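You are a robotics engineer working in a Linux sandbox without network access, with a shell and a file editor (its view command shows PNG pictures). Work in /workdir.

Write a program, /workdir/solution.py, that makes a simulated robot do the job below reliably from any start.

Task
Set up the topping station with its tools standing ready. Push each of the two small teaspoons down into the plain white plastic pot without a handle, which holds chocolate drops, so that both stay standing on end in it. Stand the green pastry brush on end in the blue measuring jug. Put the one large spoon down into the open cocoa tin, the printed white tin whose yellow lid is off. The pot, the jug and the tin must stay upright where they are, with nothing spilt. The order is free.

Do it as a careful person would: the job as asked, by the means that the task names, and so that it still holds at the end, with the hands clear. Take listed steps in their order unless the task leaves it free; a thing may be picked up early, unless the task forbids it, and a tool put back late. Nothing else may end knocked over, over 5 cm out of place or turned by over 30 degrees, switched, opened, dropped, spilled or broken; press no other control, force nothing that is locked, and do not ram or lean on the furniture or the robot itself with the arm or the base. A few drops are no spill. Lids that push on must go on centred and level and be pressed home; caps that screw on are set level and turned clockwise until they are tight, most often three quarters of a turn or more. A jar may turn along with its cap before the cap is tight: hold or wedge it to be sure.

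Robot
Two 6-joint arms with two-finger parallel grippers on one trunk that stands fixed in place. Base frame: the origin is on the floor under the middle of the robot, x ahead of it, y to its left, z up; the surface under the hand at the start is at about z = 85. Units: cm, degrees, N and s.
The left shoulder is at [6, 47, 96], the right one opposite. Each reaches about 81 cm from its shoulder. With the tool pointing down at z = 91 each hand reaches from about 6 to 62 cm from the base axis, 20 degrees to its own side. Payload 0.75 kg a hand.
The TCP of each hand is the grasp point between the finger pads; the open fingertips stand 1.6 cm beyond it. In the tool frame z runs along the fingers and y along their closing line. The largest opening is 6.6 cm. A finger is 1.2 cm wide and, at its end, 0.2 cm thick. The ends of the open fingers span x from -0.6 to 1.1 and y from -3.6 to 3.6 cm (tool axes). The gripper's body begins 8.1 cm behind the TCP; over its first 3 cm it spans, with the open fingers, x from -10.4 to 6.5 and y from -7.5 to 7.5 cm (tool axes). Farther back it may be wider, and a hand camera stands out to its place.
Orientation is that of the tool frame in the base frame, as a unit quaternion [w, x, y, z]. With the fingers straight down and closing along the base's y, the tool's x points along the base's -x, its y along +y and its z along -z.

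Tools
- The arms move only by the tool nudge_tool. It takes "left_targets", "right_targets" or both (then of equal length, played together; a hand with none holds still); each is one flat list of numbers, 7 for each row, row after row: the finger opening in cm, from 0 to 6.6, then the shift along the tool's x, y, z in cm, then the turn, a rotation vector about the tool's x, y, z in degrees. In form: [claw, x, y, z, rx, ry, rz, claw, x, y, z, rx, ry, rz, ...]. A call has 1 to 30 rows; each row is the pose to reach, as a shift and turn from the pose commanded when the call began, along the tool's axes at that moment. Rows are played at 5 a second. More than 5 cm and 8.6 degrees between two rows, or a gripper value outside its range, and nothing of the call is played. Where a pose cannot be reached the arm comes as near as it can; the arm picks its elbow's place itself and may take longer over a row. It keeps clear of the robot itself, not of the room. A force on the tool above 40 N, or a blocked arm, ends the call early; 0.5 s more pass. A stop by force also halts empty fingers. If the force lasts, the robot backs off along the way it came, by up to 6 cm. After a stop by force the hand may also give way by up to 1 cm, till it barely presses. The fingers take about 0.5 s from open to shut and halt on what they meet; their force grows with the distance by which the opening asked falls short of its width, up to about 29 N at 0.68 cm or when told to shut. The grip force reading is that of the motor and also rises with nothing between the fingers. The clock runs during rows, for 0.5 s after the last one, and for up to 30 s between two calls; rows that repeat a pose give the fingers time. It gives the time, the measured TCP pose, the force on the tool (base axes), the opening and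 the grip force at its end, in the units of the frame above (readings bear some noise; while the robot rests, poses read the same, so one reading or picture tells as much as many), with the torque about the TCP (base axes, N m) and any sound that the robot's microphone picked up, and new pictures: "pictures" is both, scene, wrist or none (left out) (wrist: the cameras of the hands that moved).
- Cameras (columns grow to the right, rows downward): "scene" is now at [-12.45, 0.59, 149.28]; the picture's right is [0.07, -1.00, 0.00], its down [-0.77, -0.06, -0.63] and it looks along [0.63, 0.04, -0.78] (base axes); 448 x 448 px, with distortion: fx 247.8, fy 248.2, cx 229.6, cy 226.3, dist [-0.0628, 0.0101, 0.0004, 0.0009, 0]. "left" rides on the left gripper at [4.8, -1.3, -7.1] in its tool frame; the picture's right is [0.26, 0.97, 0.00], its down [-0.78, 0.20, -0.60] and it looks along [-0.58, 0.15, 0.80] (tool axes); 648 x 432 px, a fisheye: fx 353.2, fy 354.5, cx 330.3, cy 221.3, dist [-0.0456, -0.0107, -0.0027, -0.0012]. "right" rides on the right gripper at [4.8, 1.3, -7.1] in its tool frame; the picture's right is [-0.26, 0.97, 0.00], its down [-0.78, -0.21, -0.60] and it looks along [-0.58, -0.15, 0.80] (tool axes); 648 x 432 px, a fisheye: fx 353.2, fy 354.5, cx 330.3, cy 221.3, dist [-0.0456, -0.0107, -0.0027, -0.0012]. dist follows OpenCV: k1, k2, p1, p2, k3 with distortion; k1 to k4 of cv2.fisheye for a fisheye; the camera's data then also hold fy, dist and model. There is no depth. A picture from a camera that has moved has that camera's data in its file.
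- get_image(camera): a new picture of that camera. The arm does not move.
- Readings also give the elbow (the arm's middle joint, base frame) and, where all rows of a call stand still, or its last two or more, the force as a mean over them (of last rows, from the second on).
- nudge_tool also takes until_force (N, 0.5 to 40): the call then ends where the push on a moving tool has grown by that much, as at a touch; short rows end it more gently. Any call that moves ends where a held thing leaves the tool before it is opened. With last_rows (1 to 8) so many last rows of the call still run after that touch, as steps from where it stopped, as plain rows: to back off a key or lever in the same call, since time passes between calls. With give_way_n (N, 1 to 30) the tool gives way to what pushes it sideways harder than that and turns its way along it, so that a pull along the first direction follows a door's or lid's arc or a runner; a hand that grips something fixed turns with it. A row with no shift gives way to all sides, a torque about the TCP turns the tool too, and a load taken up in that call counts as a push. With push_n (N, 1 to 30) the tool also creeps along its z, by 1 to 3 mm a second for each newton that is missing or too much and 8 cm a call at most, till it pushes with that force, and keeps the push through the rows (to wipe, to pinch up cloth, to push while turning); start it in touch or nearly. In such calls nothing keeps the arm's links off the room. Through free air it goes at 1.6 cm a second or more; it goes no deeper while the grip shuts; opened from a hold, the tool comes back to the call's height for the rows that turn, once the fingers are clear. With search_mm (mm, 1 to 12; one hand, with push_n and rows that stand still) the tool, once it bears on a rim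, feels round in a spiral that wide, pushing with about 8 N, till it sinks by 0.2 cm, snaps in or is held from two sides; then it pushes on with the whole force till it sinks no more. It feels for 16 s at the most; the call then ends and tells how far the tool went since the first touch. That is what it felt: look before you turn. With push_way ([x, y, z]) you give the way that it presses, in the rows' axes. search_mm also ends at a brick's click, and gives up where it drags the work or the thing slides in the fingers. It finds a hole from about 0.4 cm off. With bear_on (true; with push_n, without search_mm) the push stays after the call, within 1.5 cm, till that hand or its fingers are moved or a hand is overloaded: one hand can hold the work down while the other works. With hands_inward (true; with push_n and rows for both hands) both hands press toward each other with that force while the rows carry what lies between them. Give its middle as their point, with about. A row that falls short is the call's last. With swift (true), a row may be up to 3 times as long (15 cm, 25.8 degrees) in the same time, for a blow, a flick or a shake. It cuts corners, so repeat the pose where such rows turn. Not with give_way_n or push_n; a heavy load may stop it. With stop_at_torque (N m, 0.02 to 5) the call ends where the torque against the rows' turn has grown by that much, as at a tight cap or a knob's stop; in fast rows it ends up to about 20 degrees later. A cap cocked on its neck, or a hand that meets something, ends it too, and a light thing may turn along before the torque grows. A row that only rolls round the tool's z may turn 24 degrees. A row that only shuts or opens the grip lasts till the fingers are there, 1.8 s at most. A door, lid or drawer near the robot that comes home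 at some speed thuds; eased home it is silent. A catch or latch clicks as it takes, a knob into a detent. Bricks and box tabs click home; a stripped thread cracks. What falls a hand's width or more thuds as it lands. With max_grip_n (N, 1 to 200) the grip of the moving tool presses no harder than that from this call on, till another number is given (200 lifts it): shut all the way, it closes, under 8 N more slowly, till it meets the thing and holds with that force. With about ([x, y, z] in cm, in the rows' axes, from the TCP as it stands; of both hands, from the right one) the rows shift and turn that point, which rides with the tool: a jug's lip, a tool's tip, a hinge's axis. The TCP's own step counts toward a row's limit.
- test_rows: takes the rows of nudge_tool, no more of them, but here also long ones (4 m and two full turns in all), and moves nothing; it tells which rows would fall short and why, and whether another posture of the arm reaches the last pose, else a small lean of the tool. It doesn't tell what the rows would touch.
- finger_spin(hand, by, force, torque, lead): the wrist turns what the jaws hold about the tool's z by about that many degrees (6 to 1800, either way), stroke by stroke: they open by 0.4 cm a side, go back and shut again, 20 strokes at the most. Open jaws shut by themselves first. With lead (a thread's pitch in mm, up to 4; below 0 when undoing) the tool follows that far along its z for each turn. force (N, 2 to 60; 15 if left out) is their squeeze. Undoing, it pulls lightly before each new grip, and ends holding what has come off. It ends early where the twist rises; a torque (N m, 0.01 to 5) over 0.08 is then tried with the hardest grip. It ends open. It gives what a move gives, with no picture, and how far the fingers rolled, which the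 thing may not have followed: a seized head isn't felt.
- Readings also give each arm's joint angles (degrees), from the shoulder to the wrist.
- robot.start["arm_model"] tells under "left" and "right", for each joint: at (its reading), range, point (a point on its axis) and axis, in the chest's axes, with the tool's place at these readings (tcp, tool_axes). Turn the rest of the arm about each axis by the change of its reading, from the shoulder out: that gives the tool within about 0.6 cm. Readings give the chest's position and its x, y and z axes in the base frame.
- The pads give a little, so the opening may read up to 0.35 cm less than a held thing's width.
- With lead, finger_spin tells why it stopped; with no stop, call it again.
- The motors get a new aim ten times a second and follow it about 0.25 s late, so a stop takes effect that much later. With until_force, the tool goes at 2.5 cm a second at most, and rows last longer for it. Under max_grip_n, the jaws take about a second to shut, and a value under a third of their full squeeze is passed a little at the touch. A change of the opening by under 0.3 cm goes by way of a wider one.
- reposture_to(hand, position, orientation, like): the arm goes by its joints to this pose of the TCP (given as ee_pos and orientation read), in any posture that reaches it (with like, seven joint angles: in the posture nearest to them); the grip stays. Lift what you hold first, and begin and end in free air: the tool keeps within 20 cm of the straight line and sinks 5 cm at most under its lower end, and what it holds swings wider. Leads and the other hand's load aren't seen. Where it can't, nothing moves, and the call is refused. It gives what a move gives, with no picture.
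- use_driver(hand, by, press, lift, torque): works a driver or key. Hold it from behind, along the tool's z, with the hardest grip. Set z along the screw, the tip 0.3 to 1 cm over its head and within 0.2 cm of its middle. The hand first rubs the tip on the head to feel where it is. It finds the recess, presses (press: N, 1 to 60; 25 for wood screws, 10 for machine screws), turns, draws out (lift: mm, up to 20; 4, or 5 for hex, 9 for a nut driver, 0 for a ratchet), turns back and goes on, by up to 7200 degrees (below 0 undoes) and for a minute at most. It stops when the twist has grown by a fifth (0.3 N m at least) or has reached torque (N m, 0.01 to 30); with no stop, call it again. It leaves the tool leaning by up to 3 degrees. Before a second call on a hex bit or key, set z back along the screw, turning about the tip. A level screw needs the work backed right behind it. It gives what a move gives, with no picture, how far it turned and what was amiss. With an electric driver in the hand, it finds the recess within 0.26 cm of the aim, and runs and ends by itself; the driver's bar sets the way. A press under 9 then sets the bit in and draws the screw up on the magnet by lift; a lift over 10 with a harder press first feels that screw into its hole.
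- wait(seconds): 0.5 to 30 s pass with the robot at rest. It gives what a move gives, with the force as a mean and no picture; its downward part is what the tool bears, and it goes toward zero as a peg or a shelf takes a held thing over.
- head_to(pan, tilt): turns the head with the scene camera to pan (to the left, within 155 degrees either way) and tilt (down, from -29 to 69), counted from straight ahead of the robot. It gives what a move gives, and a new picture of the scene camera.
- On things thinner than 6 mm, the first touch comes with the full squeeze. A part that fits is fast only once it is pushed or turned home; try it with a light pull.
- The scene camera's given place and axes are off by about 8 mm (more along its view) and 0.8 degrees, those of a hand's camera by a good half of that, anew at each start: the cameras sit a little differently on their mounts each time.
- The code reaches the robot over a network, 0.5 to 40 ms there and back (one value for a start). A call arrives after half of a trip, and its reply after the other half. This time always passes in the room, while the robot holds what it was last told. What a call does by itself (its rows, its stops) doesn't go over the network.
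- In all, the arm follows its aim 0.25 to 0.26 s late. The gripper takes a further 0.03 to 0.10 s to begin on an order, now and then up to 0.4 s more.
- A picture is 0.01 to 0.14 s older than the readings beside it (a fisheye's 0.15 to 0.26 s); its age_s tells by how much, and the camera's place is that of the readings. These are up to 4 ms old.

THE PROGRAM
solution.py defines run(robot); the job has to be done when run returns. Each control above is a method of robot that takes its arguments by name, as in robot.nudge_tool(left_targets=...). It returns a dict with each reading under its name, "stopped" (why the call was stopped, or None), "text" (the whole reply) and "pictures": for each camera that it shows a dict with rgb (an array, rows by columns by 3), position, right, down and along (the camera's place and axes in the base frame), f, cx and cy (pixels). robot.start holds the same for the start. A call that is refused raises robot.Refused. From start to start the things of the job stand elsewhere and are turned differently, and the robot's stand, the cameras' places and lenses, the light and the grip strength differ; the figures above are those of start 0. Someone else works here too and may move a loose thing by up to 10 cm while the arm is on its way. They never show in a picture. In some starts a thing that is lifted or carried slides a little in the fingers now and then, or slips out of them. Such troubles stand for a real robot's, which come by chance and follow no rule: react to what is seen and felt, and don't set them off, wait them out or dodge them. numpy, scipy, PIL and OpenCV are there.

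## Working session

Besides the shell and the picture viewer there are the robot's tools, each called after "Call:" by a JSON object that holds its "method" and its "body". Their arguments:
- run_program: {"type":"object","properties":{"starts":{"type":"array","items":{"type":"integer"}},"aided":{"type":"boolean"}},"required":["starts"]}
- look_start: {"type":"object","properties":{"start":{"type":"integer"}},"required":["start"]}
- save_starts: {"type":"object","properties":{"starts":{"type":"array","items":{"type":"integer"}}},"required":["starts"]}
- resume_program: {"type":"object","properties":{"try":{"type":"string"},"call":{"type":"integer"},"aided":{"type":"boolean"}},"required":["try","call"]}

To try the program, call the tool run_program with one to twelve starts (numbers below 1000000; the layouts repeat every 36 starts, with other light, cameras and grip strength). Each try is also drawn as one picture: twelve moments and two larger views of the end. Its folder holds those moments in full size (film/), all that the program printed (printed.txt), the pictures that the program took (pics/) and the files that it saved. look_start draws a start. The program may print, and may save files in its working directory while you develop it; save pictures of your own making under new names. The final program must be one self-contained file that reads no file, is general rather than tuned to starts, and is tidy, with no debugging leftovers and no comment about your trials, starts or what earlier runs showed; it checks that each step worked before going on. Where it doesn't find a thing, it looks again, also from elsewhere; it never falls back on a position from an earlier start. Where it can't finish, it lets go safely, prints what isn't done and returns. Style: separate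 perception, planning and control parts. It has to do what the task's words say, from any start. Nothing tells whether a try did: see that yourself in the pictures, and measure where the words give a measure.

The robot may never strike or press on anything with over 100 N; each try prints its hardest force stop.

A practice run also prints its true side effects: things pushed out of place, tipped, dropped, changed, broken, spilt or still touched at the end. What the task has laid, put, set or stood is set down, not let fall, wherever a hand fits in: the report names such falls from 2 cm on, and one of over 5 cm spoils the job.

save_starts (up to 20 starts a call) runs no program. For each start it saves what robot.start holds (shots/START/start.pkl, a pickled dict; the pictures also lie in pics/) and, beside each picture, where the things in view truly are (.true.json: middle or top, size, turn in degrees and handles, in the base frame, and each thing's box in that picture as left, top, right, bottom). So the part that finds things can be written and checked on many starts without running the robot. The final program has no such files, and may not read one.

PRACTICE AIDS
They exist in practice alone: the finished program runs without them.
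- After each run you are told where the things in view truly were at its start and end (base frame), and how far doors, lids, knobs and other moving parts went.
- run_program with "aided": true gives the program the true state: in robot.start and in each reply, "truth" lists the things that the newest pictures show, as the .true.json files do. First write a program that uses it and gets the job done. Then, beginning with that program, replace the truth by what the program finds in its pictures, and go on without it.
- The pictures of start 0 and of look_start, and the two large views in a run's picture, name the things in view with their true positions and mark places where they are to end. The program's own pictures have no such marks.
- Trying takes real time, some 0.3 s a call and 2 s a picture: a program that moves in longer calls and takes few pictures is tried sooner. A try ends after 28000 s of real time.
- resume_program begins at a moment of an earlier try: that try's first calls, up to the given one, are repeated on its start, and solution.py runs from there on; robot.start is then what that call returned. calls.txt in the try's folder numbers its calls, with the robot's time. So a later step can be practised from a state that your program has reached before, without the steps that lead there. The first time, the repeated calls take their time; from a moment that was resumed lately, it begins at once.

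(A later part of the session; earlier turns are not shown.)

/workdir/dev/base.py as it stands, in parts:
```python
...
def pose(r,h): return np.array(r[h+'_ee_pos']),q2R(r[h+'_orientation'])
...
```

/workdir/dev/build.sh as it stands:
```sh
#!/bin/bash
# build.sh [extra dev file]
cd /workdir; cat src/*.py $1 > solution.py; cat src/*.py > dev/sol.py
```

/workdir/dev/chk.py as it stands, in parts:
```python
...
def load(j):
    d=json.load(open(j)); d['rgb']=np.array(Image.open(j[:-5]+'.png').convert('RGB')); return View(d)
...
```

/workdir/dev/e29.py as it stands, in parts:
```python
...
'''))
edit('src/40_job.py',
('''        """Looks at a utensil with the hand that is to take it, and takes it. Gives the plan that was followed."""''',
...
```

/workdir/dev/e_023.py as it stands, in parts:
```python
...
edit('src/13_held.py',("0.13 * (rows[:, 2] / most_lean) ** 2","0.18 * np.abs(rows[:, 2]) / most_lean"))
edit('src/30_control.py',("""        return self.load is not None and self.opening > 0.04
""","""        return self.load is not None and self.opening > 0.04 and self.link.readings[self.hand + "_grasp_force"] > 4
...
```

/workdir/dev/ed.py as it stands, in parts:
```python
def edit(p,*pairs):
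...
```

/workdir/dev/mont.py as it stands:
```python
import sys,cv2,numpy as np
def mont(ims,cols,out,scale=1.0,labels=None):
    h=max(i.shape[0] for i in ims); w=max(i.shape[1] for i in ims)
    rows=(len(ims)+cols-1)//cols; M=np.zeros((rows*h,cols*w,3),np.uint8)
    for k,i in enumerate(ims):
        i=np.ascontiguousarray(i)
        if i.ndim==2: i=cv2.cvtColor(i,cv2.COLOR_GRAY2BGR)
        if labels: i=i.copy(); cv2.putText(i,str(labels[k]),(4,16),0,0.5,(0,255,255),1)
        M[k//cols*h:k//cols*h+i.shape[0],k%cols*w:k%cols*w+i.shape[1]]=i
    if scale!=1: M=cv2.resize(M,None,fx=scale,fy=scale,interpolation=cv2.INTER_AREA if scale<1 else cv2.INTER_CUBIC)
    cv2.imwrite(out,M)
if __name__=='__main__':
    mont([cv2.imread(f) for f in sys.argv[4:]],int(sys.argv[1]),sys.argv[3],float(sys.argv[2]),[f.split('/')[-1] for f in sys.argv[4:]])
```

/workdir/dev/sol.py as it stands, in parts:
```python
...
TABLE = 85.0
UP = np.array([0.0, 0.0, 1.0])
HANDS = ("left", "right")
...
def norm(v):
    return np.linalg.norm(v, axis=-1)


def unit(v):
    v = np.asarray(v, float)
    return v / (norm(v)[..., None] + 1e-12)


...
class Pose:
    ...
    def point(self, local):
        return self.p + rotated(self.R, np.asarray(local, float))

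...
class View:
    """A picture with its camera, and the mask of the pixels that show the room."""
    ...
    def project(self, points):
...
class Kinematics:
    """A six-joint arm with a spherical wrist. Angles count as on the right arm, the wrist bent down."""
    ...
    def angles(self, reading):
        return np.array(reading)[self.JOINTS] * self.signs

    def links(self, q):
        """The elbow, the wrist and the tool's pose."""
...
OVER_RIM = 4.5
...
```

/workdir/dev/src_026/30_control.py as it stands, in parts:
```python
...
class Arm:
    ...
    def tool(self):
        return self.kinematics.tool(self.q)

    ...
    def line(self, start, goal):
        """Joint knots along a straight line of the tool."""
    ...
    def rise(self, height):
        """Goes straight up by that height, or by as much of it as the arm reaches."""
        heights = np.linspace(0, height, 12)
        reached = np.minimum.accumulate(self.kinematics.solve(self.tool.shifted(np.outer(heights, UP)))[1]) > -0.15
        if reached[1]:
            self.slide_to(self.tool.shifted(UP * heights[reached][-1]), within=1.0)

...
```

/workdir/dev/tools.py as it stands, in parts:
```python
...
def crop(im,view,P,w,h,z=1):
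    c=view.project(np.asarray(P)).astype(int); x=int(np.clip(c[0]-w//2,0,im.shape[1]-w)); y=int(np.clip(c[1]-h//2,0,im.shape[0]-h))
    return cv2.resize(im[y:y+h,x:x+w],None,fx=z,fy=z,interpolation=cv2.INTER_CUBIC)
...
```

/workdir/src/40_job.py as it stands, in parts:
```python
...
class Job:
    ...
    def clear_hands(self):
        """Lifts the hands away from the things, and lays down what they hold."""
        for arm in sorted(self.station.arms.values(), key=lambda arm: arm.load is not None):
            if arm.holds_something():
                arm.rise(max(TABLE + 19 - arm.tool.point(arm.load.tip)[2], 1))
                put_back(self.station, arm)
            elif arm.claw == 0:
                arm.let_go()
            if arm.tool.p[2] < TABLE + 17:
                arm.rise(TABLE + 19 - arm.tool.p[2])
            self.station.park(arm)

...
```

Call:
{"method": "run_program", "body": {"starts": [45371,30298,39414,83843,18455,47616]}}

```text
start 45371: the program ran to its end; ended at 461 s after 281 calls; force stops 0; side effects: none; picture: runs/031_start45371/film.png
truly, at the start (base frame, cm): teaspoon middle [43.3, 11.9, 85.7], turned 0.0 degrees; chocolate drop pot middle [59.1, 12.2, 90.5], turned -30.0 degrees; teaspoon middle [29.3, 24.5, 85.7], turned 133.0 degrees; pastry brush middle [31.2, 2.1, 85.5], turned 173.0 degrees; measuring jug middle [55.0, -8.1, 92.2], turned -51.0 degrees; spoon middle [40.6, 42.8, 85.9], turned -15.0 degrees; cocoa tin middle [58.8, 29.7, 91.3], turned -26.0 degrees; tapered steel bowl middle [57.1, -63.0, 88.0], turned -90.0 degrees
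truly, at the end (base frame, cm): teaspoon middle [63.0, 10.4, 92.3], turned 131.0 degrees; chocolate drop pot middle [59.3, 12.0, 90.5], turned -30.0 degrees; pastry brush middle [52.2, -10.8, 95.7], turned 63.0 degrees; measuring jug middle [55.0, -8.1, 92.2], turned -51.0 degrees; spoon middle [59.9, 28.0, 94.3], turned 100.0 degrees; cocoa tin middle [58.8, 29.7, 91.3], turned -26.0 degrees
The topping station is set up.

start 30298: the program ran to its end; ended at 689 s after 422 calls; force stops 0; side effects: none; picture: runs/031_start30298/film.png
truly, at the start (base frame, cm): teaspoon middle [41.0, -5.0, 85.7], turned -100.0 degrees; chocolate drop pot middle [56.0, -20.4, 90.5], turned 79.0 degrees; teaspoon middle [28.7, -0.8, 85.7], turned -160.0 degrees; pastry brush middle [33.1, -23.6, 85.5], turned 151.0 degrees; measuring jug middle [45.3, -39.1, 92.2], turned -5.0 degrees; spoon middle [30.2, 23.8, 85.9], turned 99.0 degrees; cocoa tin middle [57.3, 3.8, 91.3], turned 11.0 degrees; pastry brush middle [57.7, 30.0, 85.5], turned -78.0 degrees
truly, at the end (base frame, cm): teaspoon middle [57.7, -23.9, 92.3], turned 109.0 degrees; chocolate drop pot middle [56.0, -20.6, 90.5], turned 79.0 degrees; teaspoon middle [59.8, -19.9, 92.3], turned 160.0 degrees; pastry brush middle [40.7, -41.8, 95.7], turned 44.0 degrees; measuring jug middle [45.4, -39.1, 92.2], turned -4.0 degrees; spoon middle [56.7, 1.4, 95.0], turned 102.0 degrees; cocoa tin middle [57.3, 3.8, 91.3], turned 11.0 degrees
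brush: the right arm was stopped: stopped in row 8 (right hand): the held thing left the tool; the commanded pose is now the measured one
spoon: the spoon is not in the hand
The topping station is set up.

start 39414: the program ran to its end; ended at 500 s after 290 calls; force stops 0; side effects: none; picture: runs/031_start39414/film.png
truly, at the start (base frame, cm): teaspoon middle [48.4, -2.8, 85.7], turned 83.0 degrees; chocolate drop pot middle [63.6, -2.8, 90.5], turned -37.0 degrees; teaspoon middle [49.3, 9.0, 85.7], turned 176.0 degrees; pastry brush middle [44.9, -24.1, 85.5], turned -132.0 degrees; measuring jug middle [70.5, -31.3, 92.2], turned 156.0 degrees; spoon middle [43.7, 17.5, 85.9], turned -13.0 degrees; cocoa tin middle [62.7, 11.8, 91.3], turned -4.0 degrees
truly, at the end (base frame, cm): chocolate drop pot middle [63.6, -2.8, 90.5], turned -37.0 degrees; pastry brush middle [70.1, -35.6, 95.7], turned 53.0 degrees; measuring jug middle [70.5, -31.3, 92.2], turned 156.0 degrees; spoon middle [62.9, 9.7, 94.6], turned 98.0 degrees; cocoa tin middle [62.7, 11.8, 91.3], turned -4.0 degrees
The topping station is set up.

start 83843: the program ran to its end; ended at 403 s after 244 calls; force stops 0; side effects: none; picture: runs/031_start83843/film.png
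truly, at the start (base frame, cm): teaspoon middle [36.6, 1.4, 85.7], turned 34.0 degrees; chocolate drop pot middle [54.5, 1.5, 90.5], turned 94.0 degrees; teaspoon middle [36.1, 12.0, 85.7], turned 14.0 degrees; pastry brush middle [28.3, -28.3, 85.5], turned -60.0 degrees; measuring jug middle [60.7, -20.1, 92.2], turned 139.0 degrees; spoon middle [32.2, 22.1, 85.9], turned -23.0 degrees; cocoa tin middle [50.5, 23.3, 91.3], turned 166.0 degrees
truly, at the end (base frame, cm): chocolate drop pot middle [54.1, 1.3, 90.5], turned 95.0 degrees; teaspoon middle [55.0, -2.4, 92.2], turned 106.0 degrees; pastry brush middle [58.8, -23.9, 95.6], turned 49.0 degrees; measuring jug middle [60.7, -20.1, 92.2], turned 139.0 degrees; spoon middle [50.1, 22.1, 94.9], turned 65.0 degrees; cocoa tin middle [50.5, 23.3, 91.3], turned 166.0 degrees
The topping station is set up.

start 18455: the program ran to its end; ended at 721 s after 436 calls; force stops 5, the hardest at 40 N; side effects: none; picture: runs/031_start18455/film.png
truly, at the start (base frame, cm): teaspoon middle [46.8, -3.0, 85.7], turned -138.0 degrees; chocolate drop pot middle [64.0, -14.2, 90.5], turned -57.0 degrees; teaspoon middle [31.6, 4.7, 85.7], turned -158.0 degrees; pastry brush middle [27.8, -19.9, 85.5], turned -116.0 degrees; measuring jug middle [53.9, -34.8, 92.2], turned -52.0 degrees; spoon middle [36.3, 24.0, 85.9], turned -154.0 degrees; cocoa tin middle [57.9, 9.5, 91.3], turned 21.0 degrees
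truly, at the end (base frame, cm): teaspoon middle [60.5, -14.9, 92.2], turned -23.0 degrees; chocolate drop pot middle [64.4, -14.4, 90.5], turned -60.0 degrees; teaspoon middle [68.3, -14.5, 92.3], turned -163.0 degrees; pastry brush middle [55.2, -29.8, 95.7], turned -120.0 degrees; measuring jug middle [53.9, -34.8, 92.2], turned -52.0 degrees; spoon middle [58.0, 7.7, 94.2], turned 105.0 degrees; cocoa tin middle [57.9, 9.5, 91.3], turned 21.0 degrees
teaspoon: the right arm was stopped: stopped in row 3 (right hand): the force on the tool passed its limit at 40 N (the readings are from after the stop); the commanded pose is now the measured one
teaspoon: the right arm was stopped: stopped in row 10 (right hand): the force on the tool passed its limit at 40 N (the readings are from after the stop); the commanded pose is now the measured one
teaspoon: the right arm was stopped: stopped in row 12 (right hand): the force on the tool passed its limit at 40 N (the readings are from after the stop); the commanded pose is now the measured one
teaspoon: the right arm was stopped: stopped in row 10 (right hand): the force on the tool passed its limit at 40 N (the readings are from after the stop); the commanded pose is now the measured one
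teaspoon: the right hand was held up on its way
teaspoon: the right arm was stopped: stopped in row 10 (right hand): the force on the tool passed its limit at 40 N (the readings are from after the stop); the commanded pose is now the measured one
spoon: the left arm was stopped: stopped in row 8 (left hand): the held thing left the tool; the commanded pose is now the measured one
The topping station is set up.

start 47616: the program ran to its end; ended at 415 s after 255 calls; force stops 0; side effects: none; picture: runs/031_start47616/film.png
truly, at the start (base frame, cm): teaspoon middle [47.0, -11.0, 85.7], turned 70.0 degrees; chocolate drop pot middle [59.9, -15.3, 90.5], turned 15.0 degrees; teaspoon middle [32.8, -10.7, 85.7], turned -142.0 degrees; pastry brush middle [42.5, -36.6, 85.5], turned -62.0 degrees; measuring jug middle [65.4, -36.8, 92.2], turned 167.0 degrees; spoon middle [33.9, 15.8, 85.9], turned -73.0 degrees; cocoa tin middle [56.0, 4.3, 91.3], turned -135.0 degrees
truly, at the end (base frame, cm): chocolate drop pot middle [60.0, -14.5, 90.5], turned 20.0 degrees; teaspoon middle [62.6, -12.0, 92.2], turned -137.0 degrees; pastry brush middle [60.7, -37.8, 95.5], turned 26.0 degrees; measuring jug middle [62.9, -36.5, 92.2], turned 171.0 degrees; spoon middle [55.2, 2.2, 94.6], turned 78.0 degrees; cocoa tin middle [56.0, 4.3, 91.3], turned -135.0 degrees
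The topping station is set up.
```

```bash
cd /workdir/dev; rm -f m.png; N=6 timeout 200 python3 chk.py 031 45371:59.3,12.0 30298:56,-20.6 39414:63.6,-2.8 83843:54.1,1.3 18455:64.4,-14.4 47616:60,-14.5; cp m.png m_pots.png; cat ../runs/031_start18455/calls.txt | sed -n 1,200p | tr '\n' ';' | cut -c1-6000; echo; ls ../runs/031_start18455/pics | grep png | tr '\n' ' '
```

```text
1 1.4 s head_to;2 3.5 s nudge_tool;3 7.3 s nudge_tool;4 7.3 s get_image;5 17.2 s nudge_tool;6 17.2 s get_image;7 21.7 s nudge_tool;8 21.7 s get_image;9 23.9 s nudge_tool;10 25.0 s nudge_tool;11 26.1 s nudge_tool;12 27.4 s nudge_tool;13 27.4 s get_image;14 29.0 s nudge_tool;15 30.1 s nudge_tool;16 31.0 s nudge_tool;17 31.9 s nudge_tool;18 32.6 s nudge_tool;19 32.6 s get_image;20 34.1 s nudge_tool;21 35.4 s nudge_tool;22 36.4 s nudge_tool;23 37.5 s nudge_tool;24 38.4 s nudge_tool;25 39.3 s nudge_tool;26 40.2 s nudge_tool;27 41.1 s nudge_tool;28 42.1 s nudge_tool;29 43.0 s nudge_tool;30 43.7 s nudge_tool;31 43.7 s get_image;32 46.2 s nudge_tool;33 47.5 s nudge_tool;34 49.6 s nudge_tool;35 56.2 s nudge_tool;36 57.7 s nudge_tool;37 58.8 s nudge_tool;38 60.0 s nudge_tool;39 60.9 s nudge_tool;40 61.8 s nudge_tool;41 62.7 s nudge_tool;42 63.6 s nudge_tool;43 64.5 s nudge_tool;44 65.5 s nudge_tool;45 66.4 s nudge_tool;46 67.3 s nudge_tool;47 68.2 s nudge_tool;48 69.1 s nudge_tool;49 69.9 s nudge_tool;50 71.0 s nudge_tool;51 73.5 s nudge_tool;52 75.6 s nudge_tool;53 80.8 s nudge_tool;54 81.9 s nudge_tool;55 81.9 s get_image;56 91.9 s nudge_tool;57 92.0 s get_image;58 97.7 s nudge_tool;59 97.7 s get_image;60 100.2 s nudge_tool;61 101.3 s nudge_tool;62 102.4 s nudge_tool;63 102.4 s get_image;64 103.7 s nudge_tool;65 104.6 s nudge_tool;66 105.5 s nudge_tool;67 106.5 s nudge_tool;68 107.4 s nudge_tool;69 108.3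 s nudge_tool;70 109.2 s nudge_tool;71 110.1 s nudge_tool;72 110.8 s nudge_tool;73 110.9 s get_image;74 113.4 s nudge_tool;75 114.7 s nudge_tool;76 116.8 s nudge_tool;77 123.9 s nudge_tool;78 128.2 s nudge_tool;79 129.8 s nudge_tool;80 130.9 s nudge_tool;81 132.0 s nudge_tool;82 132.9 s nudge_tool;83 133.8 s nudge_tool;84 134.8 s nudge_tool;85 135.7 s nudge_tool;86 136.6 s nudge_tool;87 137.5 s nudge_tool;88 138.4 s nudge_tool;89 139.2 s nudge_tool;90 140.3 s nudge_tool;91 142.8 s nudge_tool;92 144.9 s nudge_tool;93 151.2 s nudge_tool;94 152.6 s nudge_tool;95 152.6 s get_image;96 161.0 s nudge_tool;97 161.0 s get_image;98 165.4 s nudge_tool;99 165.4 s get_image;100 167.6 s nudge_tool;101 168.8 s nudge_tool;102 171.2 s nudge_tool;103 171.2 s get_image;104 172.9 s nudge_tool;105 174.0 s nudge_tool;106 174.9 s nudge_tool;107 175.9 s nudge_tool;108 176.8 s nudge_tool;109 177.7 s nudge_tool;110 178.4 s nudge_tool;111 178.4 s get_image;112 180.9 s nudge_tool;113 182.2 s nudge_tool;114 184.3 s nudge_tool;115 196.1 s nudge_tool;116 196.1 s get_image;117 203.8 s nudge_tool;118 206.9 s nudge_tool;119 206.9 s get_image;120 207.2 s get_image;121 212.8 s nudge_tool;122 213.9 s nudge_tool;123 213.9 s get_image;124 214.0 s get_image;125 217.3 s nudge_tool;126 218.2 s nudge_tool;127 219.3 s nudge_tool;128 220.5 s nudge_tool;129 221.4 s nudge_tool;130 222.3 s nudge_tool;131 223.4 s nudge_tool;132 224.3 s nudge_tool;133 225.3 s nudge_tool;134 226.2 s nudge_tool;135 229.1 s nudge_tool;136 230.0 s nudge_tool;137 230.9 s nudge_tool;138 231.9 s nudge_tool;139 232.8 s nudge_tool;140 233.7 s nudge_tool;141 234.6 s nudge_tool;142 235.6 s nudge_tool;143 236.5 s nudge_tool;144 237.4 s nudge_tool;145 238.3 s nudge_tool;146 239.0 s nudge_tool;147 240.1 s nudge_tool;148 241.2 s nudge_tool;149 243.8 s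 nudge_tool;150 243.8 s get_image;151 250.1 s nudge_tool;152 256.7 s nudge_tool;153 257.4 s nudge_tool;154 258.7 s nudge_tool;155 258.7 s get_image;156 268.6 s nudge_tool;157 268.7 s get_image;158 272.3 s nudge_tool;159 272.3 s get_image;160 274.4 s nudge_tool;161 277.1 s nudge_tool;162 277.1 s get_image;163 278.7 s nudge_tool;164 279.8 s nudge_tool;165 280.8 s nudge_tool;166 281.7 s nudge_tool;167 282.6 s nudge_tool;168 283.3 s nudge_tool;169 283.3 s get_image;170 286.3 s nudge_tool;171 287.7 s nudge_tool;172 290.0 s nudge_tool;173 298.8 s nudge_tool;174 298.8 s get_image;175 306.9 s nudge_tool;176 307.9 s nudge_tool;177 307.9 s get_image;178 308.0 s get_image;179 311.6 s nudge_tool;180 311.6 s get_image;181 311.7 s get_image;182 314.5 s nudge_tool;183 314.5 s get_image;184 314.6 s get_image;185 317.0 s nudge_tool;186 318.2 s nudge_tool;187 324.4 s nudge_tool;188 325.7 s nudge_tool;189 327.0 s nudge_tool;190 330.1 s nudge_tool;191 331.2 s nudge_tool;192 332.5 s nudge_tool;193 336.0 s nudge_tool;194 337.1 s nudge_tool;195 338.4 s nudge_tool;196 341.4 s nudge_tool;197 342.5 s nudge_tool;198 343.8 s nudge_tool;199 345.3 s nudge_tool;200 346.4 s nudge_tool;

000_left.png 000_right.png 000_scene.png 001_scene.png 005_scene.png 008_right.png 010_right.png 016_right.png 023_right.png 037_right.png 067_scene.png 070_left.png 073_left.png 077_left.png 089_left.png 116_scene.png 119_right.png 121_right.png 126_right.png 134_right.png 141_left.png 145_left.png 146_scene.png 149_left.png 150_scene.png 178_left.png 184_scene.png 186_right.png 188_right.png 192_right.png 199_right.png 205_left.png 209_left.png 210_scene.png 212_left.png 213_scene.png 215_left.png 216_scene.png 267_scene.png 269_right.png 271_right.png 274_right.png 284_right.png 289_left.png 293_left.png 294_scene.png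 296_left.png 297_scene.png 331_left.png 335_scene.png 337_left.png 339_left.png 342_left.png 353_left.png 361_scene.png 363_left.png 365_left.png 368_left.png 377_left.png 383_right.png 386_right.png 387_scene.png 411_right.png 416_scene.png 418_right.png 420_right.png 423_right.png 436_right.png 442_left.png 445_left.png 446_scene.png 448_left.png 449_scene.png 475_left.png 480_scene.png 
```

View /workdir/dev/m_pots.png

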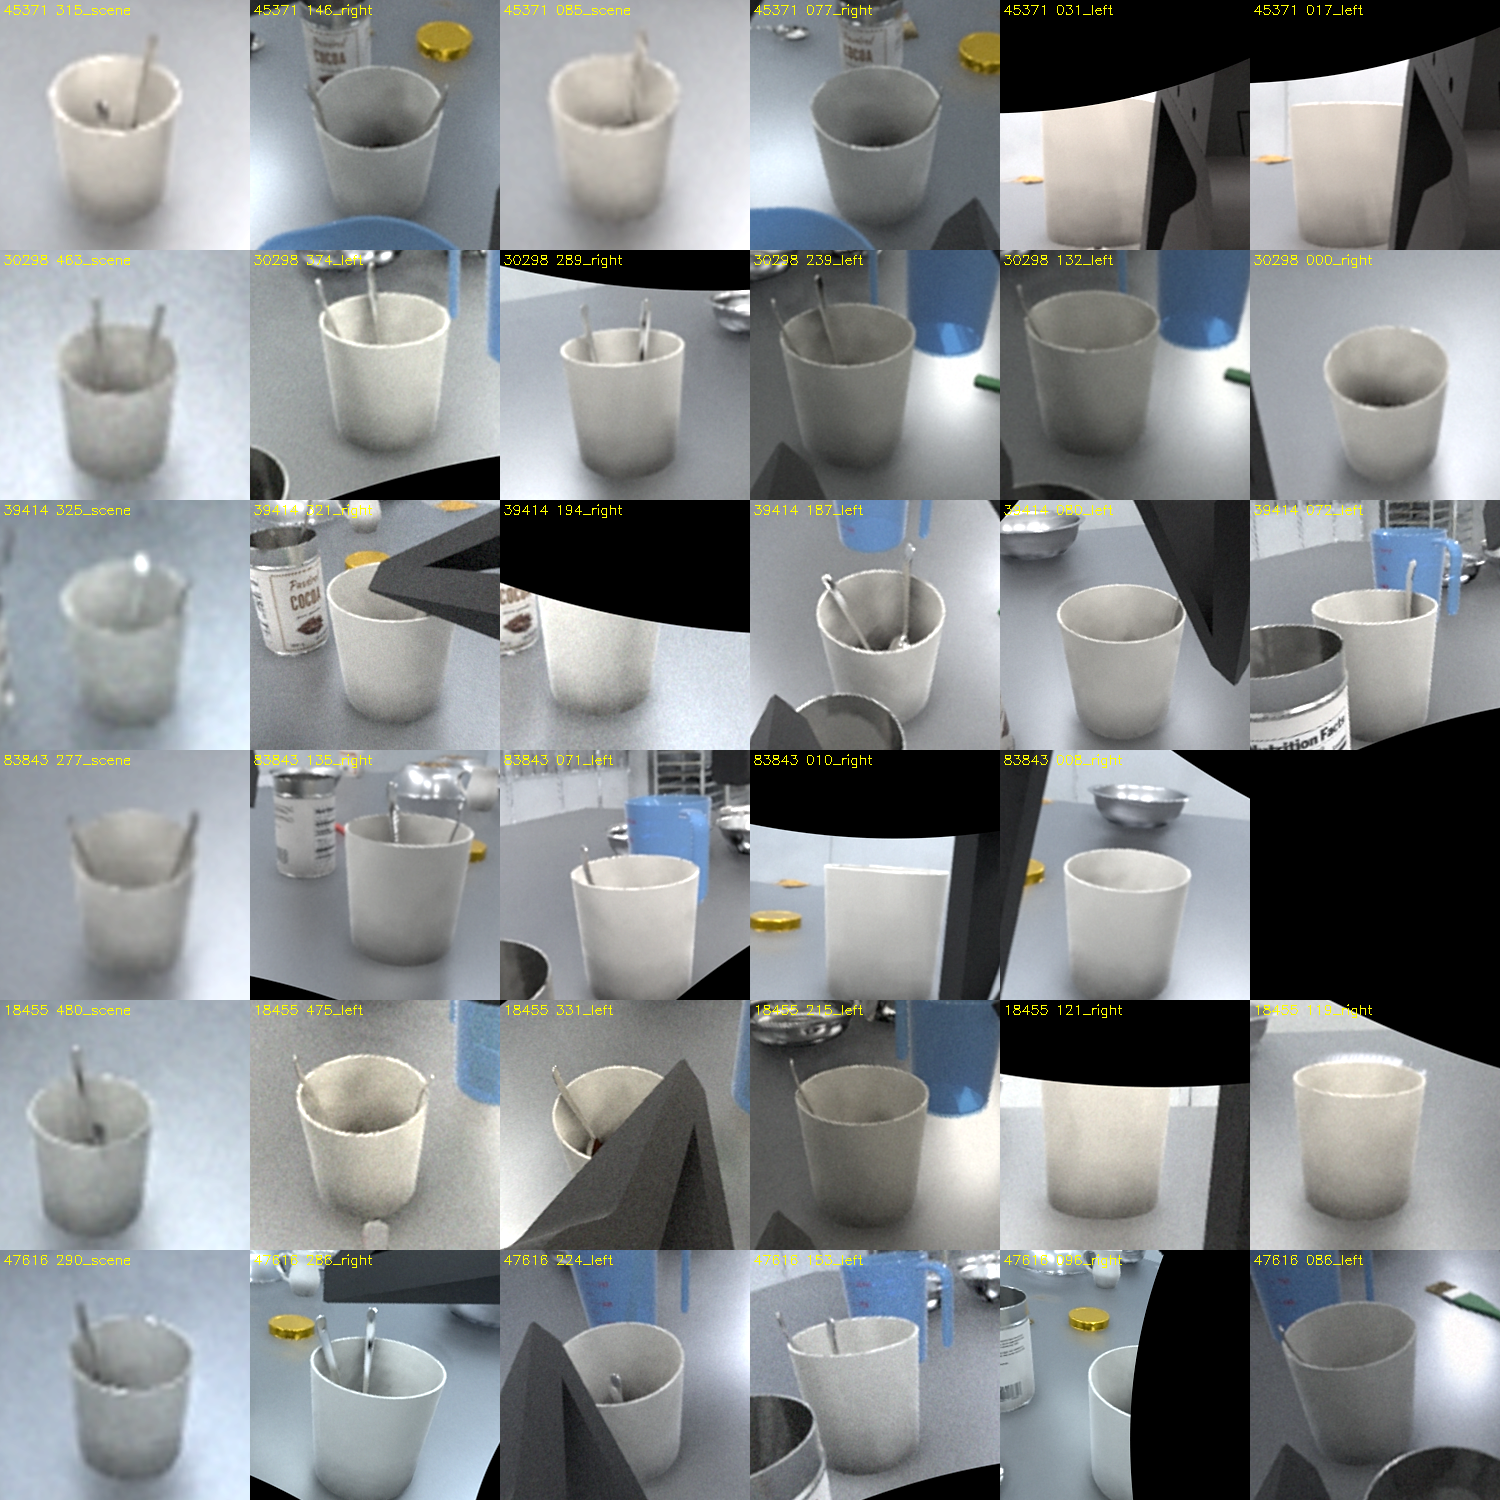

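View /workdir/runs/031_start18455/film.png

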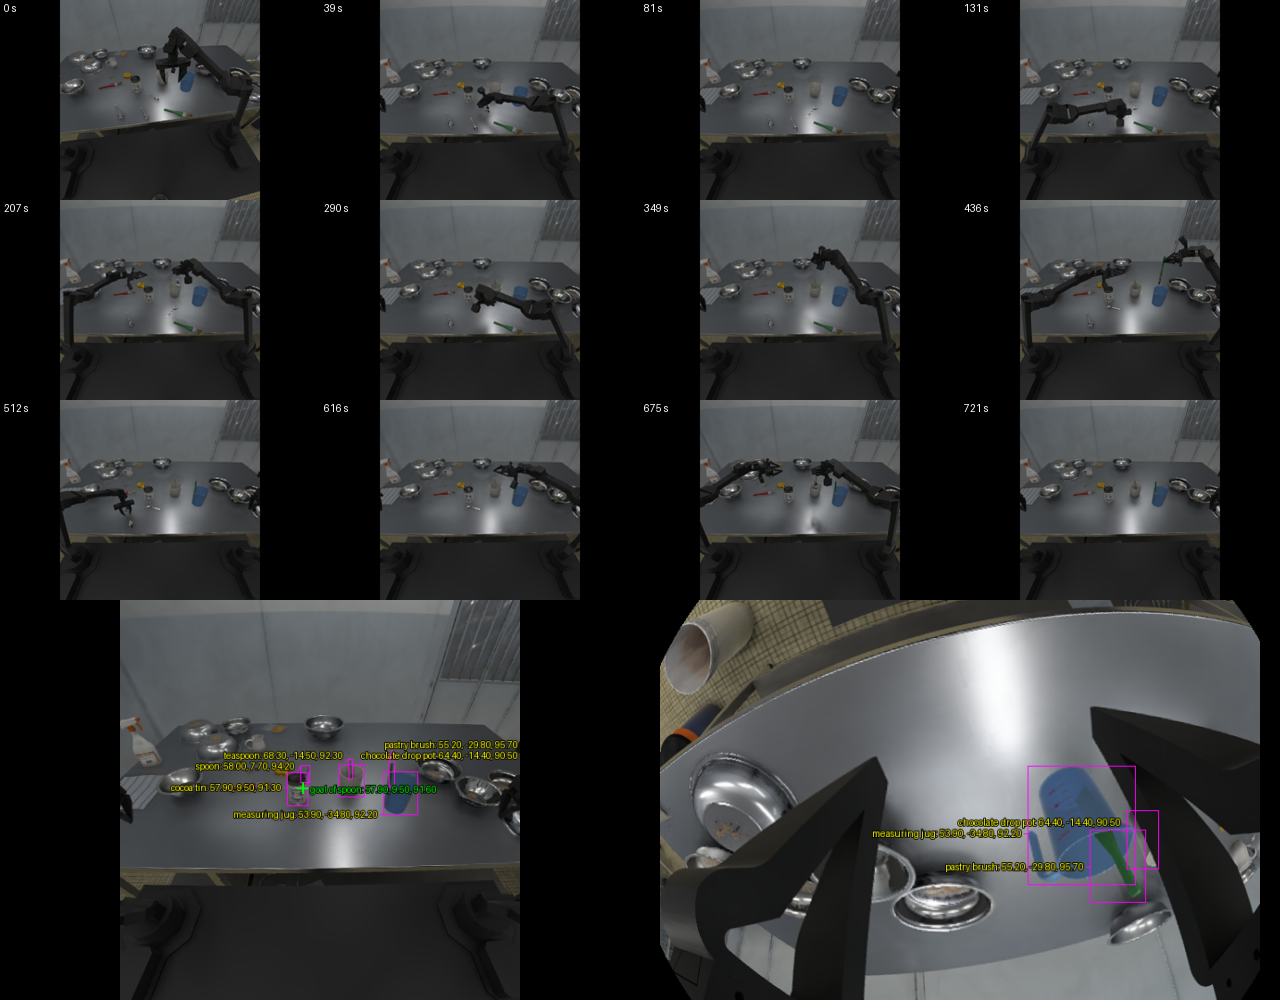

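```bash
cd /workdir/dev; sed -n 200,225p ../runs/031_start18455/calls.txt | tr '\n' ';'; ls ../runs/031_start47616/pics | grep png | tr '\n' ' '; ls ../runs/031_start47616/film; cat > t_m3.py <<'EOF'
import cv2,numpy as np,glob,json
R='/workdir/runs/031_start'
def ld(f,crop=None):
    im=cv2.imread(f)
    if crop: h,w=im.shape[:2]; im=im[int(h*crop[0]):int(h*crop[1]),int(w*crop[2]):int(w*crop[3])]
    im=cv2.resize(im,(486,324),interpolation=cv2.INTER_CUBIC)
    im=np.ascontiguousarray((255*np.clip(im/np.percentile(im,99.5),0,1)**0.8).astype(np.uint8)); cv2.putText(im,f.split('start')[1][:5]+' '+f.split('/')[-1],(3,20),0,0.6,(0,255,255),2); return im
C=(0.17,0.62,0.3,0.98)
ims=[ld(R+'18455/pics/212_left.png'),ld(R+'18455/pics/215_left.png'),ld(R+'18455/pics/216_scene.png',C),ld(R+'18455/film/06_349s.png',C)]
S=sorted(glob.glob(R+'47616/pics/*_scene.png'))
print(len(S)); ims+=[ld(f,C) for f in S[1:13]]
while len(ims)%4: ims.append(ims[0]*0)
cv2.imwrite('m.png',np.vstack([np.hstack(ims[i:i+4]) for i in range(0,len(ims),4)]))
EOF
rm -f m.png; python3 t_m3.py; cat > t_f.py <<'EOF'
from tools import *
X=[]
for f in sorted(glob.glob('/workdir/runs/02[34]*/log.pkl')):
    L=pickle.load(open(f,'rb'))['log']; st=L[0][2]
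    K={h:Kinematics(st['arm_model'][h],np.array(st['chest position'])) for h in HANDS}
    for n,k,r in L[1:]:
        for h in HANDS:
            if n=='nudge_tool' and h+'_targets' in k and r[h+'_ee_pos'][2]>101:
                q=K[h].angles(r[h+'_joint angles']); w=K[h].links(q)[1]-K[h].shoulder
                X.append((K[h].lengths[:2].sum()-norm(w),norm(np.array(r[h+'_force'])),q[4]))
X=np.array(X)
for a,b in zip((0,1,1.5,2,2.5,3,4,5,7,10),(1,1.5,2,2.5,3,4,5,7,10,50)):
    m=(X[:,0]>=a)&(X[:,0]<b)
    if m.any(): print(a,b,m.sum(),np.percentile(X[m,1],[50,90,100]))
EOF
timeout 120 python3 t_f.py
```

```text
200 346.4 s nudge_tool;201 349.4 s nudge_tool;202 350.5 s nudge_tool;203 355.8 s nudge_tool;204 357.5 s nudge_tool;205 358.7 s nudge_tool;206 359.8 s nudge_tool;207 360.9 s nudge_tool;208 361.8 s nudge_tool;209 362.8 s nudge_tool;210 363.7 s nudge_tool;211 364.6 s nudge_tool;212 365.5 s nudge_tool;213 366.4 s nudge_tool;214 367.3 s nudge_tool;215 368.3 s nudge_tool;216 369.2 s nudge_tool;217 370.1 s nudge_tool;218 371.0 s nudge_tool;219 371.9 s nudge_tool;220 372.9 s nudge_tool;221 373.8 s nudge_tool;222 374.7 s nudge_tool;223 375.6 s nudge_tool;224 376.5 s nudge_tool;225 377.3 s nudge_tool;000_left.png 000_right.png 000_scene.png 001_scene.png 005_scene.png 008_right.png 011_right.png 017_right.png 026_right.png 039_right.png 046_left.png 049_left.png 050_scene.png 054_left.png 055_scene.png 059_left.png 060_scene.png 086_left.png 093_scene.png 096_right.png 098_right.png 102_right.png 112_right.png 118_left.png 122_left.png 123_scene.png 125_left.png 126_scene.png 153_left.png 158_scene.png 160_right.png 162_right.png 167_right.png 176_right.png 183_left.png 187_left.png 188_scene.png 190_left.png 191_scene.png 224_left.png 230_scene.png 232_left.png 234_left.png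 238_left.png 247_left.png 253_right.png 256_right.png 257_scene.png 259_right.png 260_scene.png 286_right.png 290_scene.png 00_0s.png
01_17s.png
02_56s.png
03_84s.png
04_107s.png
05_132s.png
06_186s.png
07_225s.png
08_276s.png
09_325s.png
10_397s.png
11_415s.png
16
0 1 3 [30.44 34.27 35.23]
1 1.5 6 [30.5  32.48 32.82]
1.5 2 12 [30.14 35.76 35.8 ]
2 2.5 18 [32.56 35.04 38.61]
2.5 3 23 [29.42 36.42 37.61]
3 4 64 [26.86 33.31 35.84]
4 5 83 [24.13 29.74 33.02]
5 7 164 [22.62 27.25 30.39]
7 10 196 [ 9.51 22.77 26.35]
10 50 708 [ 7.9  14.27 21.36]
```

View /workdir/dev/m.png

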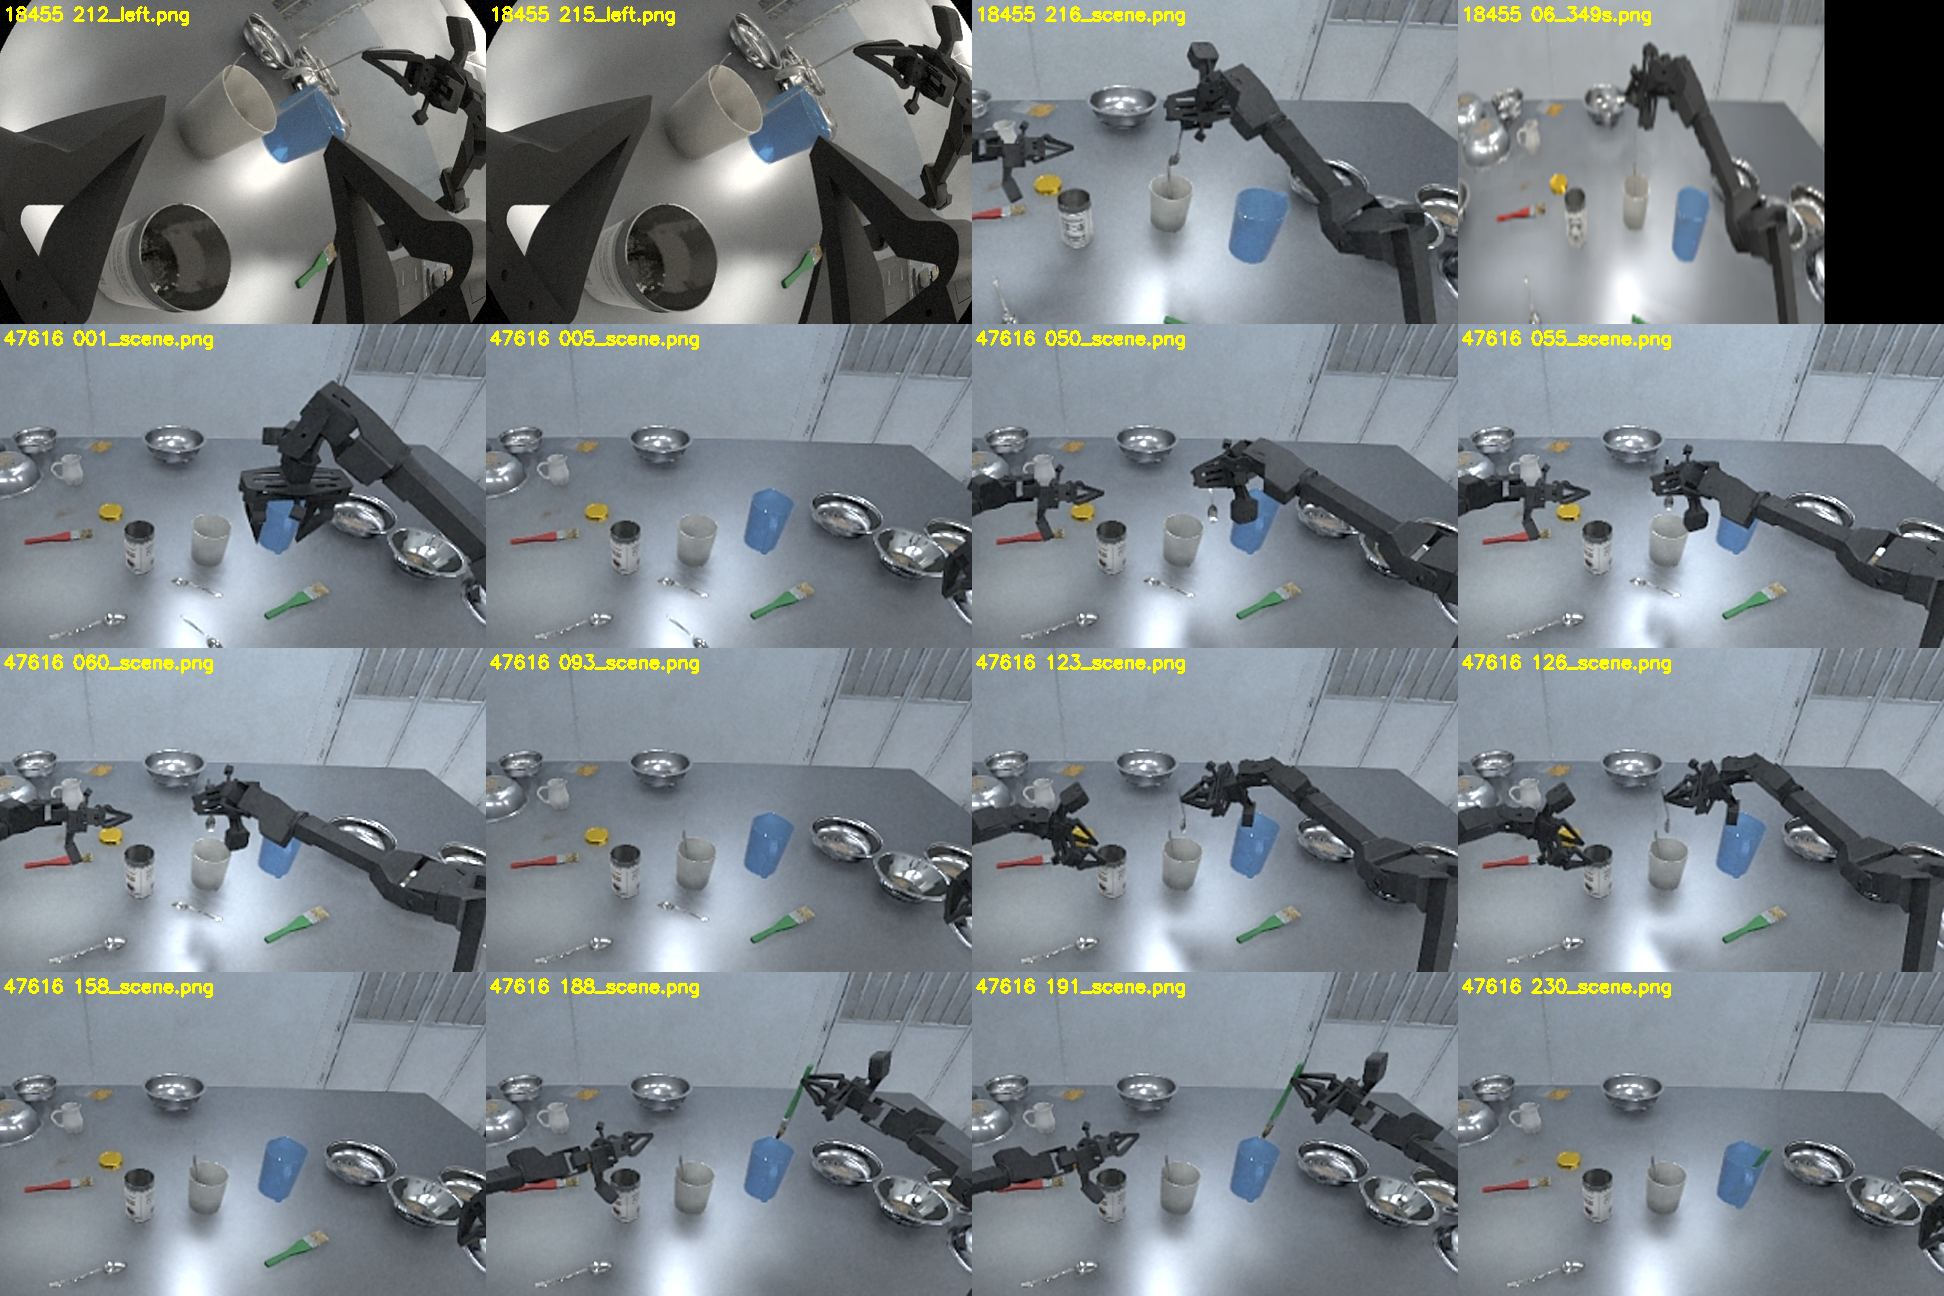

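```bash
cd /workdir/dev; cat > e30.py <<'EOF'
from ed import edit
edit('src/30_control.py',
('        if reached[1]:\n','        if height > 0.5 and reached[1]:\n'))
edit('src/40_job.py',
('''                arm.rise(max(TABLE + 19 - arm.tool.point(arm.load.tip)[2], 1))
''','''                arm.rise(TABLE + arm.load.kind.vessel.height + OVER_RIM - 1 - arm.tool.point(arm.load.tip)[2])
'''))
EOF
python3 e30.py; cat > t_m4.py <<'EOF'
from tools import *
from PIL import Image
def load(j):
    d=json.load(open(j)); d['rgb']=np.array(Image.open(j[:-5]+'.png').convert('RGB')); return View(d)
ims=[]
for n in ('183_left','187_left','190_left','224_left','191_scene','230_scene'):
    v=load(f'/workdir/runs/031_start47616/pics/{n}.json'); c=np.array([65.5,-37,101.]); z=unit(c-v.pose.p); r=unit(np.cross(z,UP)); d=np.cross(z,r); t=np.linspace(-24,24,520)
    uv=v.project(c+t[None,110:-110,None]*r+t[:,None,None]*d).astype(np.float32)
    im=cv2.remap(v.rgb[...,::-1],uv[...,0],uv[...,1],cv2.INTER_CUBIC).astype(float)
    im=np.ascontiguousarray((255*np.clip(im/np.percentile(im,99.5),0,1)**0.85).astype(np.uint8)); cv2.putText(im,n,(3,14),0,0.45,(0,255,255),1); cv2.line(im,(150,0),(150,520),(0,0,255),1); ims.append(im)
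cv2.imwrite('m.png',np.hstack(ims))
EOF
rm -f m.png; python3 t_m4.py; awk '$2>215 && $2<305' ../runs/031_start47616/calls.txt | tr '\n' ';'
```

```text
127 215.6 s nudge_tool;128 215.6 s get_image;129 220.1 s nudge_tool;130 225.2 s nudge_tool;131 226.5 s nudge_tool;132 226.5 s get_image;133 233.6 s nudge_tool;134 233.6 s get_image;135 236.9 s nudge_tool;136 237.0 s get_image;137 239.1 s nudge_tool;138 240.2 s nudge_tool;139 241.3 s nudge_tool;140 241.3 s get_image;141 242.8 s nudge_tool;142 243.8 s nudge_tool;143 244.7 s nudge_tool;144 245.6 s nudge_tool;145 246.5 s nudge_tool;146 247.5 s nudge_tool;147 248.4 s nudge_tool;148 249.1 s nudge_tool;149 249.1 s get_image;150 250.6 s nudge_tool;151 251.9 s nudge_tool;152 254.0 s nudge_tool;153 262.8 s nudge_tool;154 263.5 s nudge_tool;155 263.5 s get_image;156 271.6 s nudge_tool;157 273.2 s nudge_tool;158 273.2 s get_image;159 273.3 s get_image;160 276.4 s nudge_tool;161 276.4 s get_image;162 276.5 s get_image;163 278.8 s nudge_tool;164 280.0 s nudge_tool;165 281.1 s nudge_tool;166 282.0 s nudge_tool;167 282.9 s nudge_tool;168 283.8 s nudge_tool;169 284.8 s nudge_tool;170 285.7 s nudge_tool;171 286.6 s nudge_tool;172 290.3 s nudge_tool;173 291.2 s nudge_tool;174 292.2 s nudge_tool;175 293.1 s nudge_tool;176 294.0 s nudge_tool;177 294.9 s nudge_tool;178 295.9 s nudge_tool;179 296.8 s nudge_tool;180 297.7 s nudge_tool;181 298.6 s nudge_tool;182 299.6 s nudge_tool;183 300.5 s nudge_tool;184 301.4 s nudge_tool;185 302.3 s nudge_tool;186 303.2 s nudge_tool;187 304.1 s nudge_tool;
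```

View /workdir/dev/m.png

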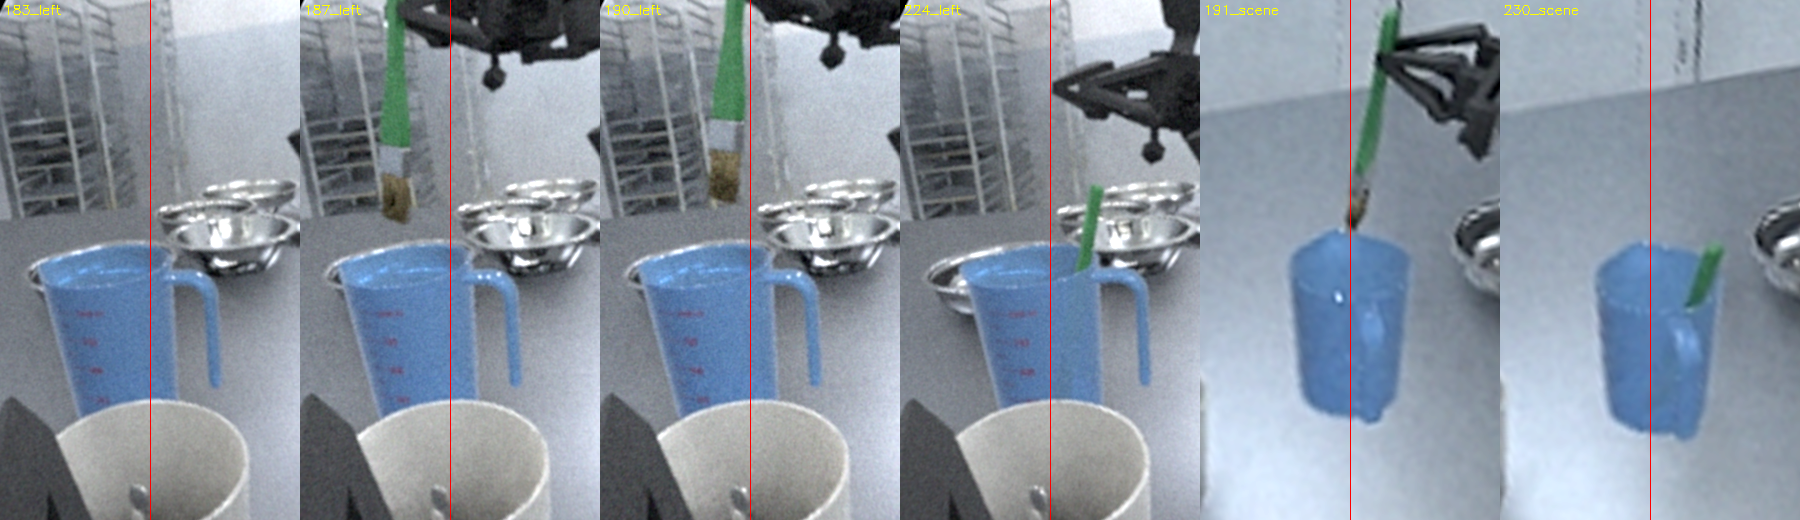

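```bash
cd /workdir; dev/build.sh; diff dev/solution_031_clean.py solution.py; awk 'length>120' solution.py; grep -n "\.rise(" solution.py; cp solution.py dev/solution_032_clean.py
```

```text
1702c1702
<         if reached[1]:
---
>         if height > 0.5 and reached[1]:
2267c2267
<                 arm.rise(max(TABLE + 19 - arm.tool.point(arm.load.tip)[2], 1))
---
>                 arm.rise(TABLE + arm.load.kind.vessel.height + OVER_RIM - 1 - arm.tool.point(arm.load.tip)[2])
1923:        arm.rise(1.4)
1939:        arm.rise(height)
1949:    arm.rise(LIFT)
1960:    arm.rise(LIFT)
2133:        arm.rise(LIFT)
2259:                arm.rise(4)
2267:                arm.rise(TABLE + arm.load.kind.vessel.height + OVER_RIM - 1 - arm.tool.point(arm.load.tip)[2])
2272:                arm.rise(TABLE + 19 - arm.tool.p[2])
```

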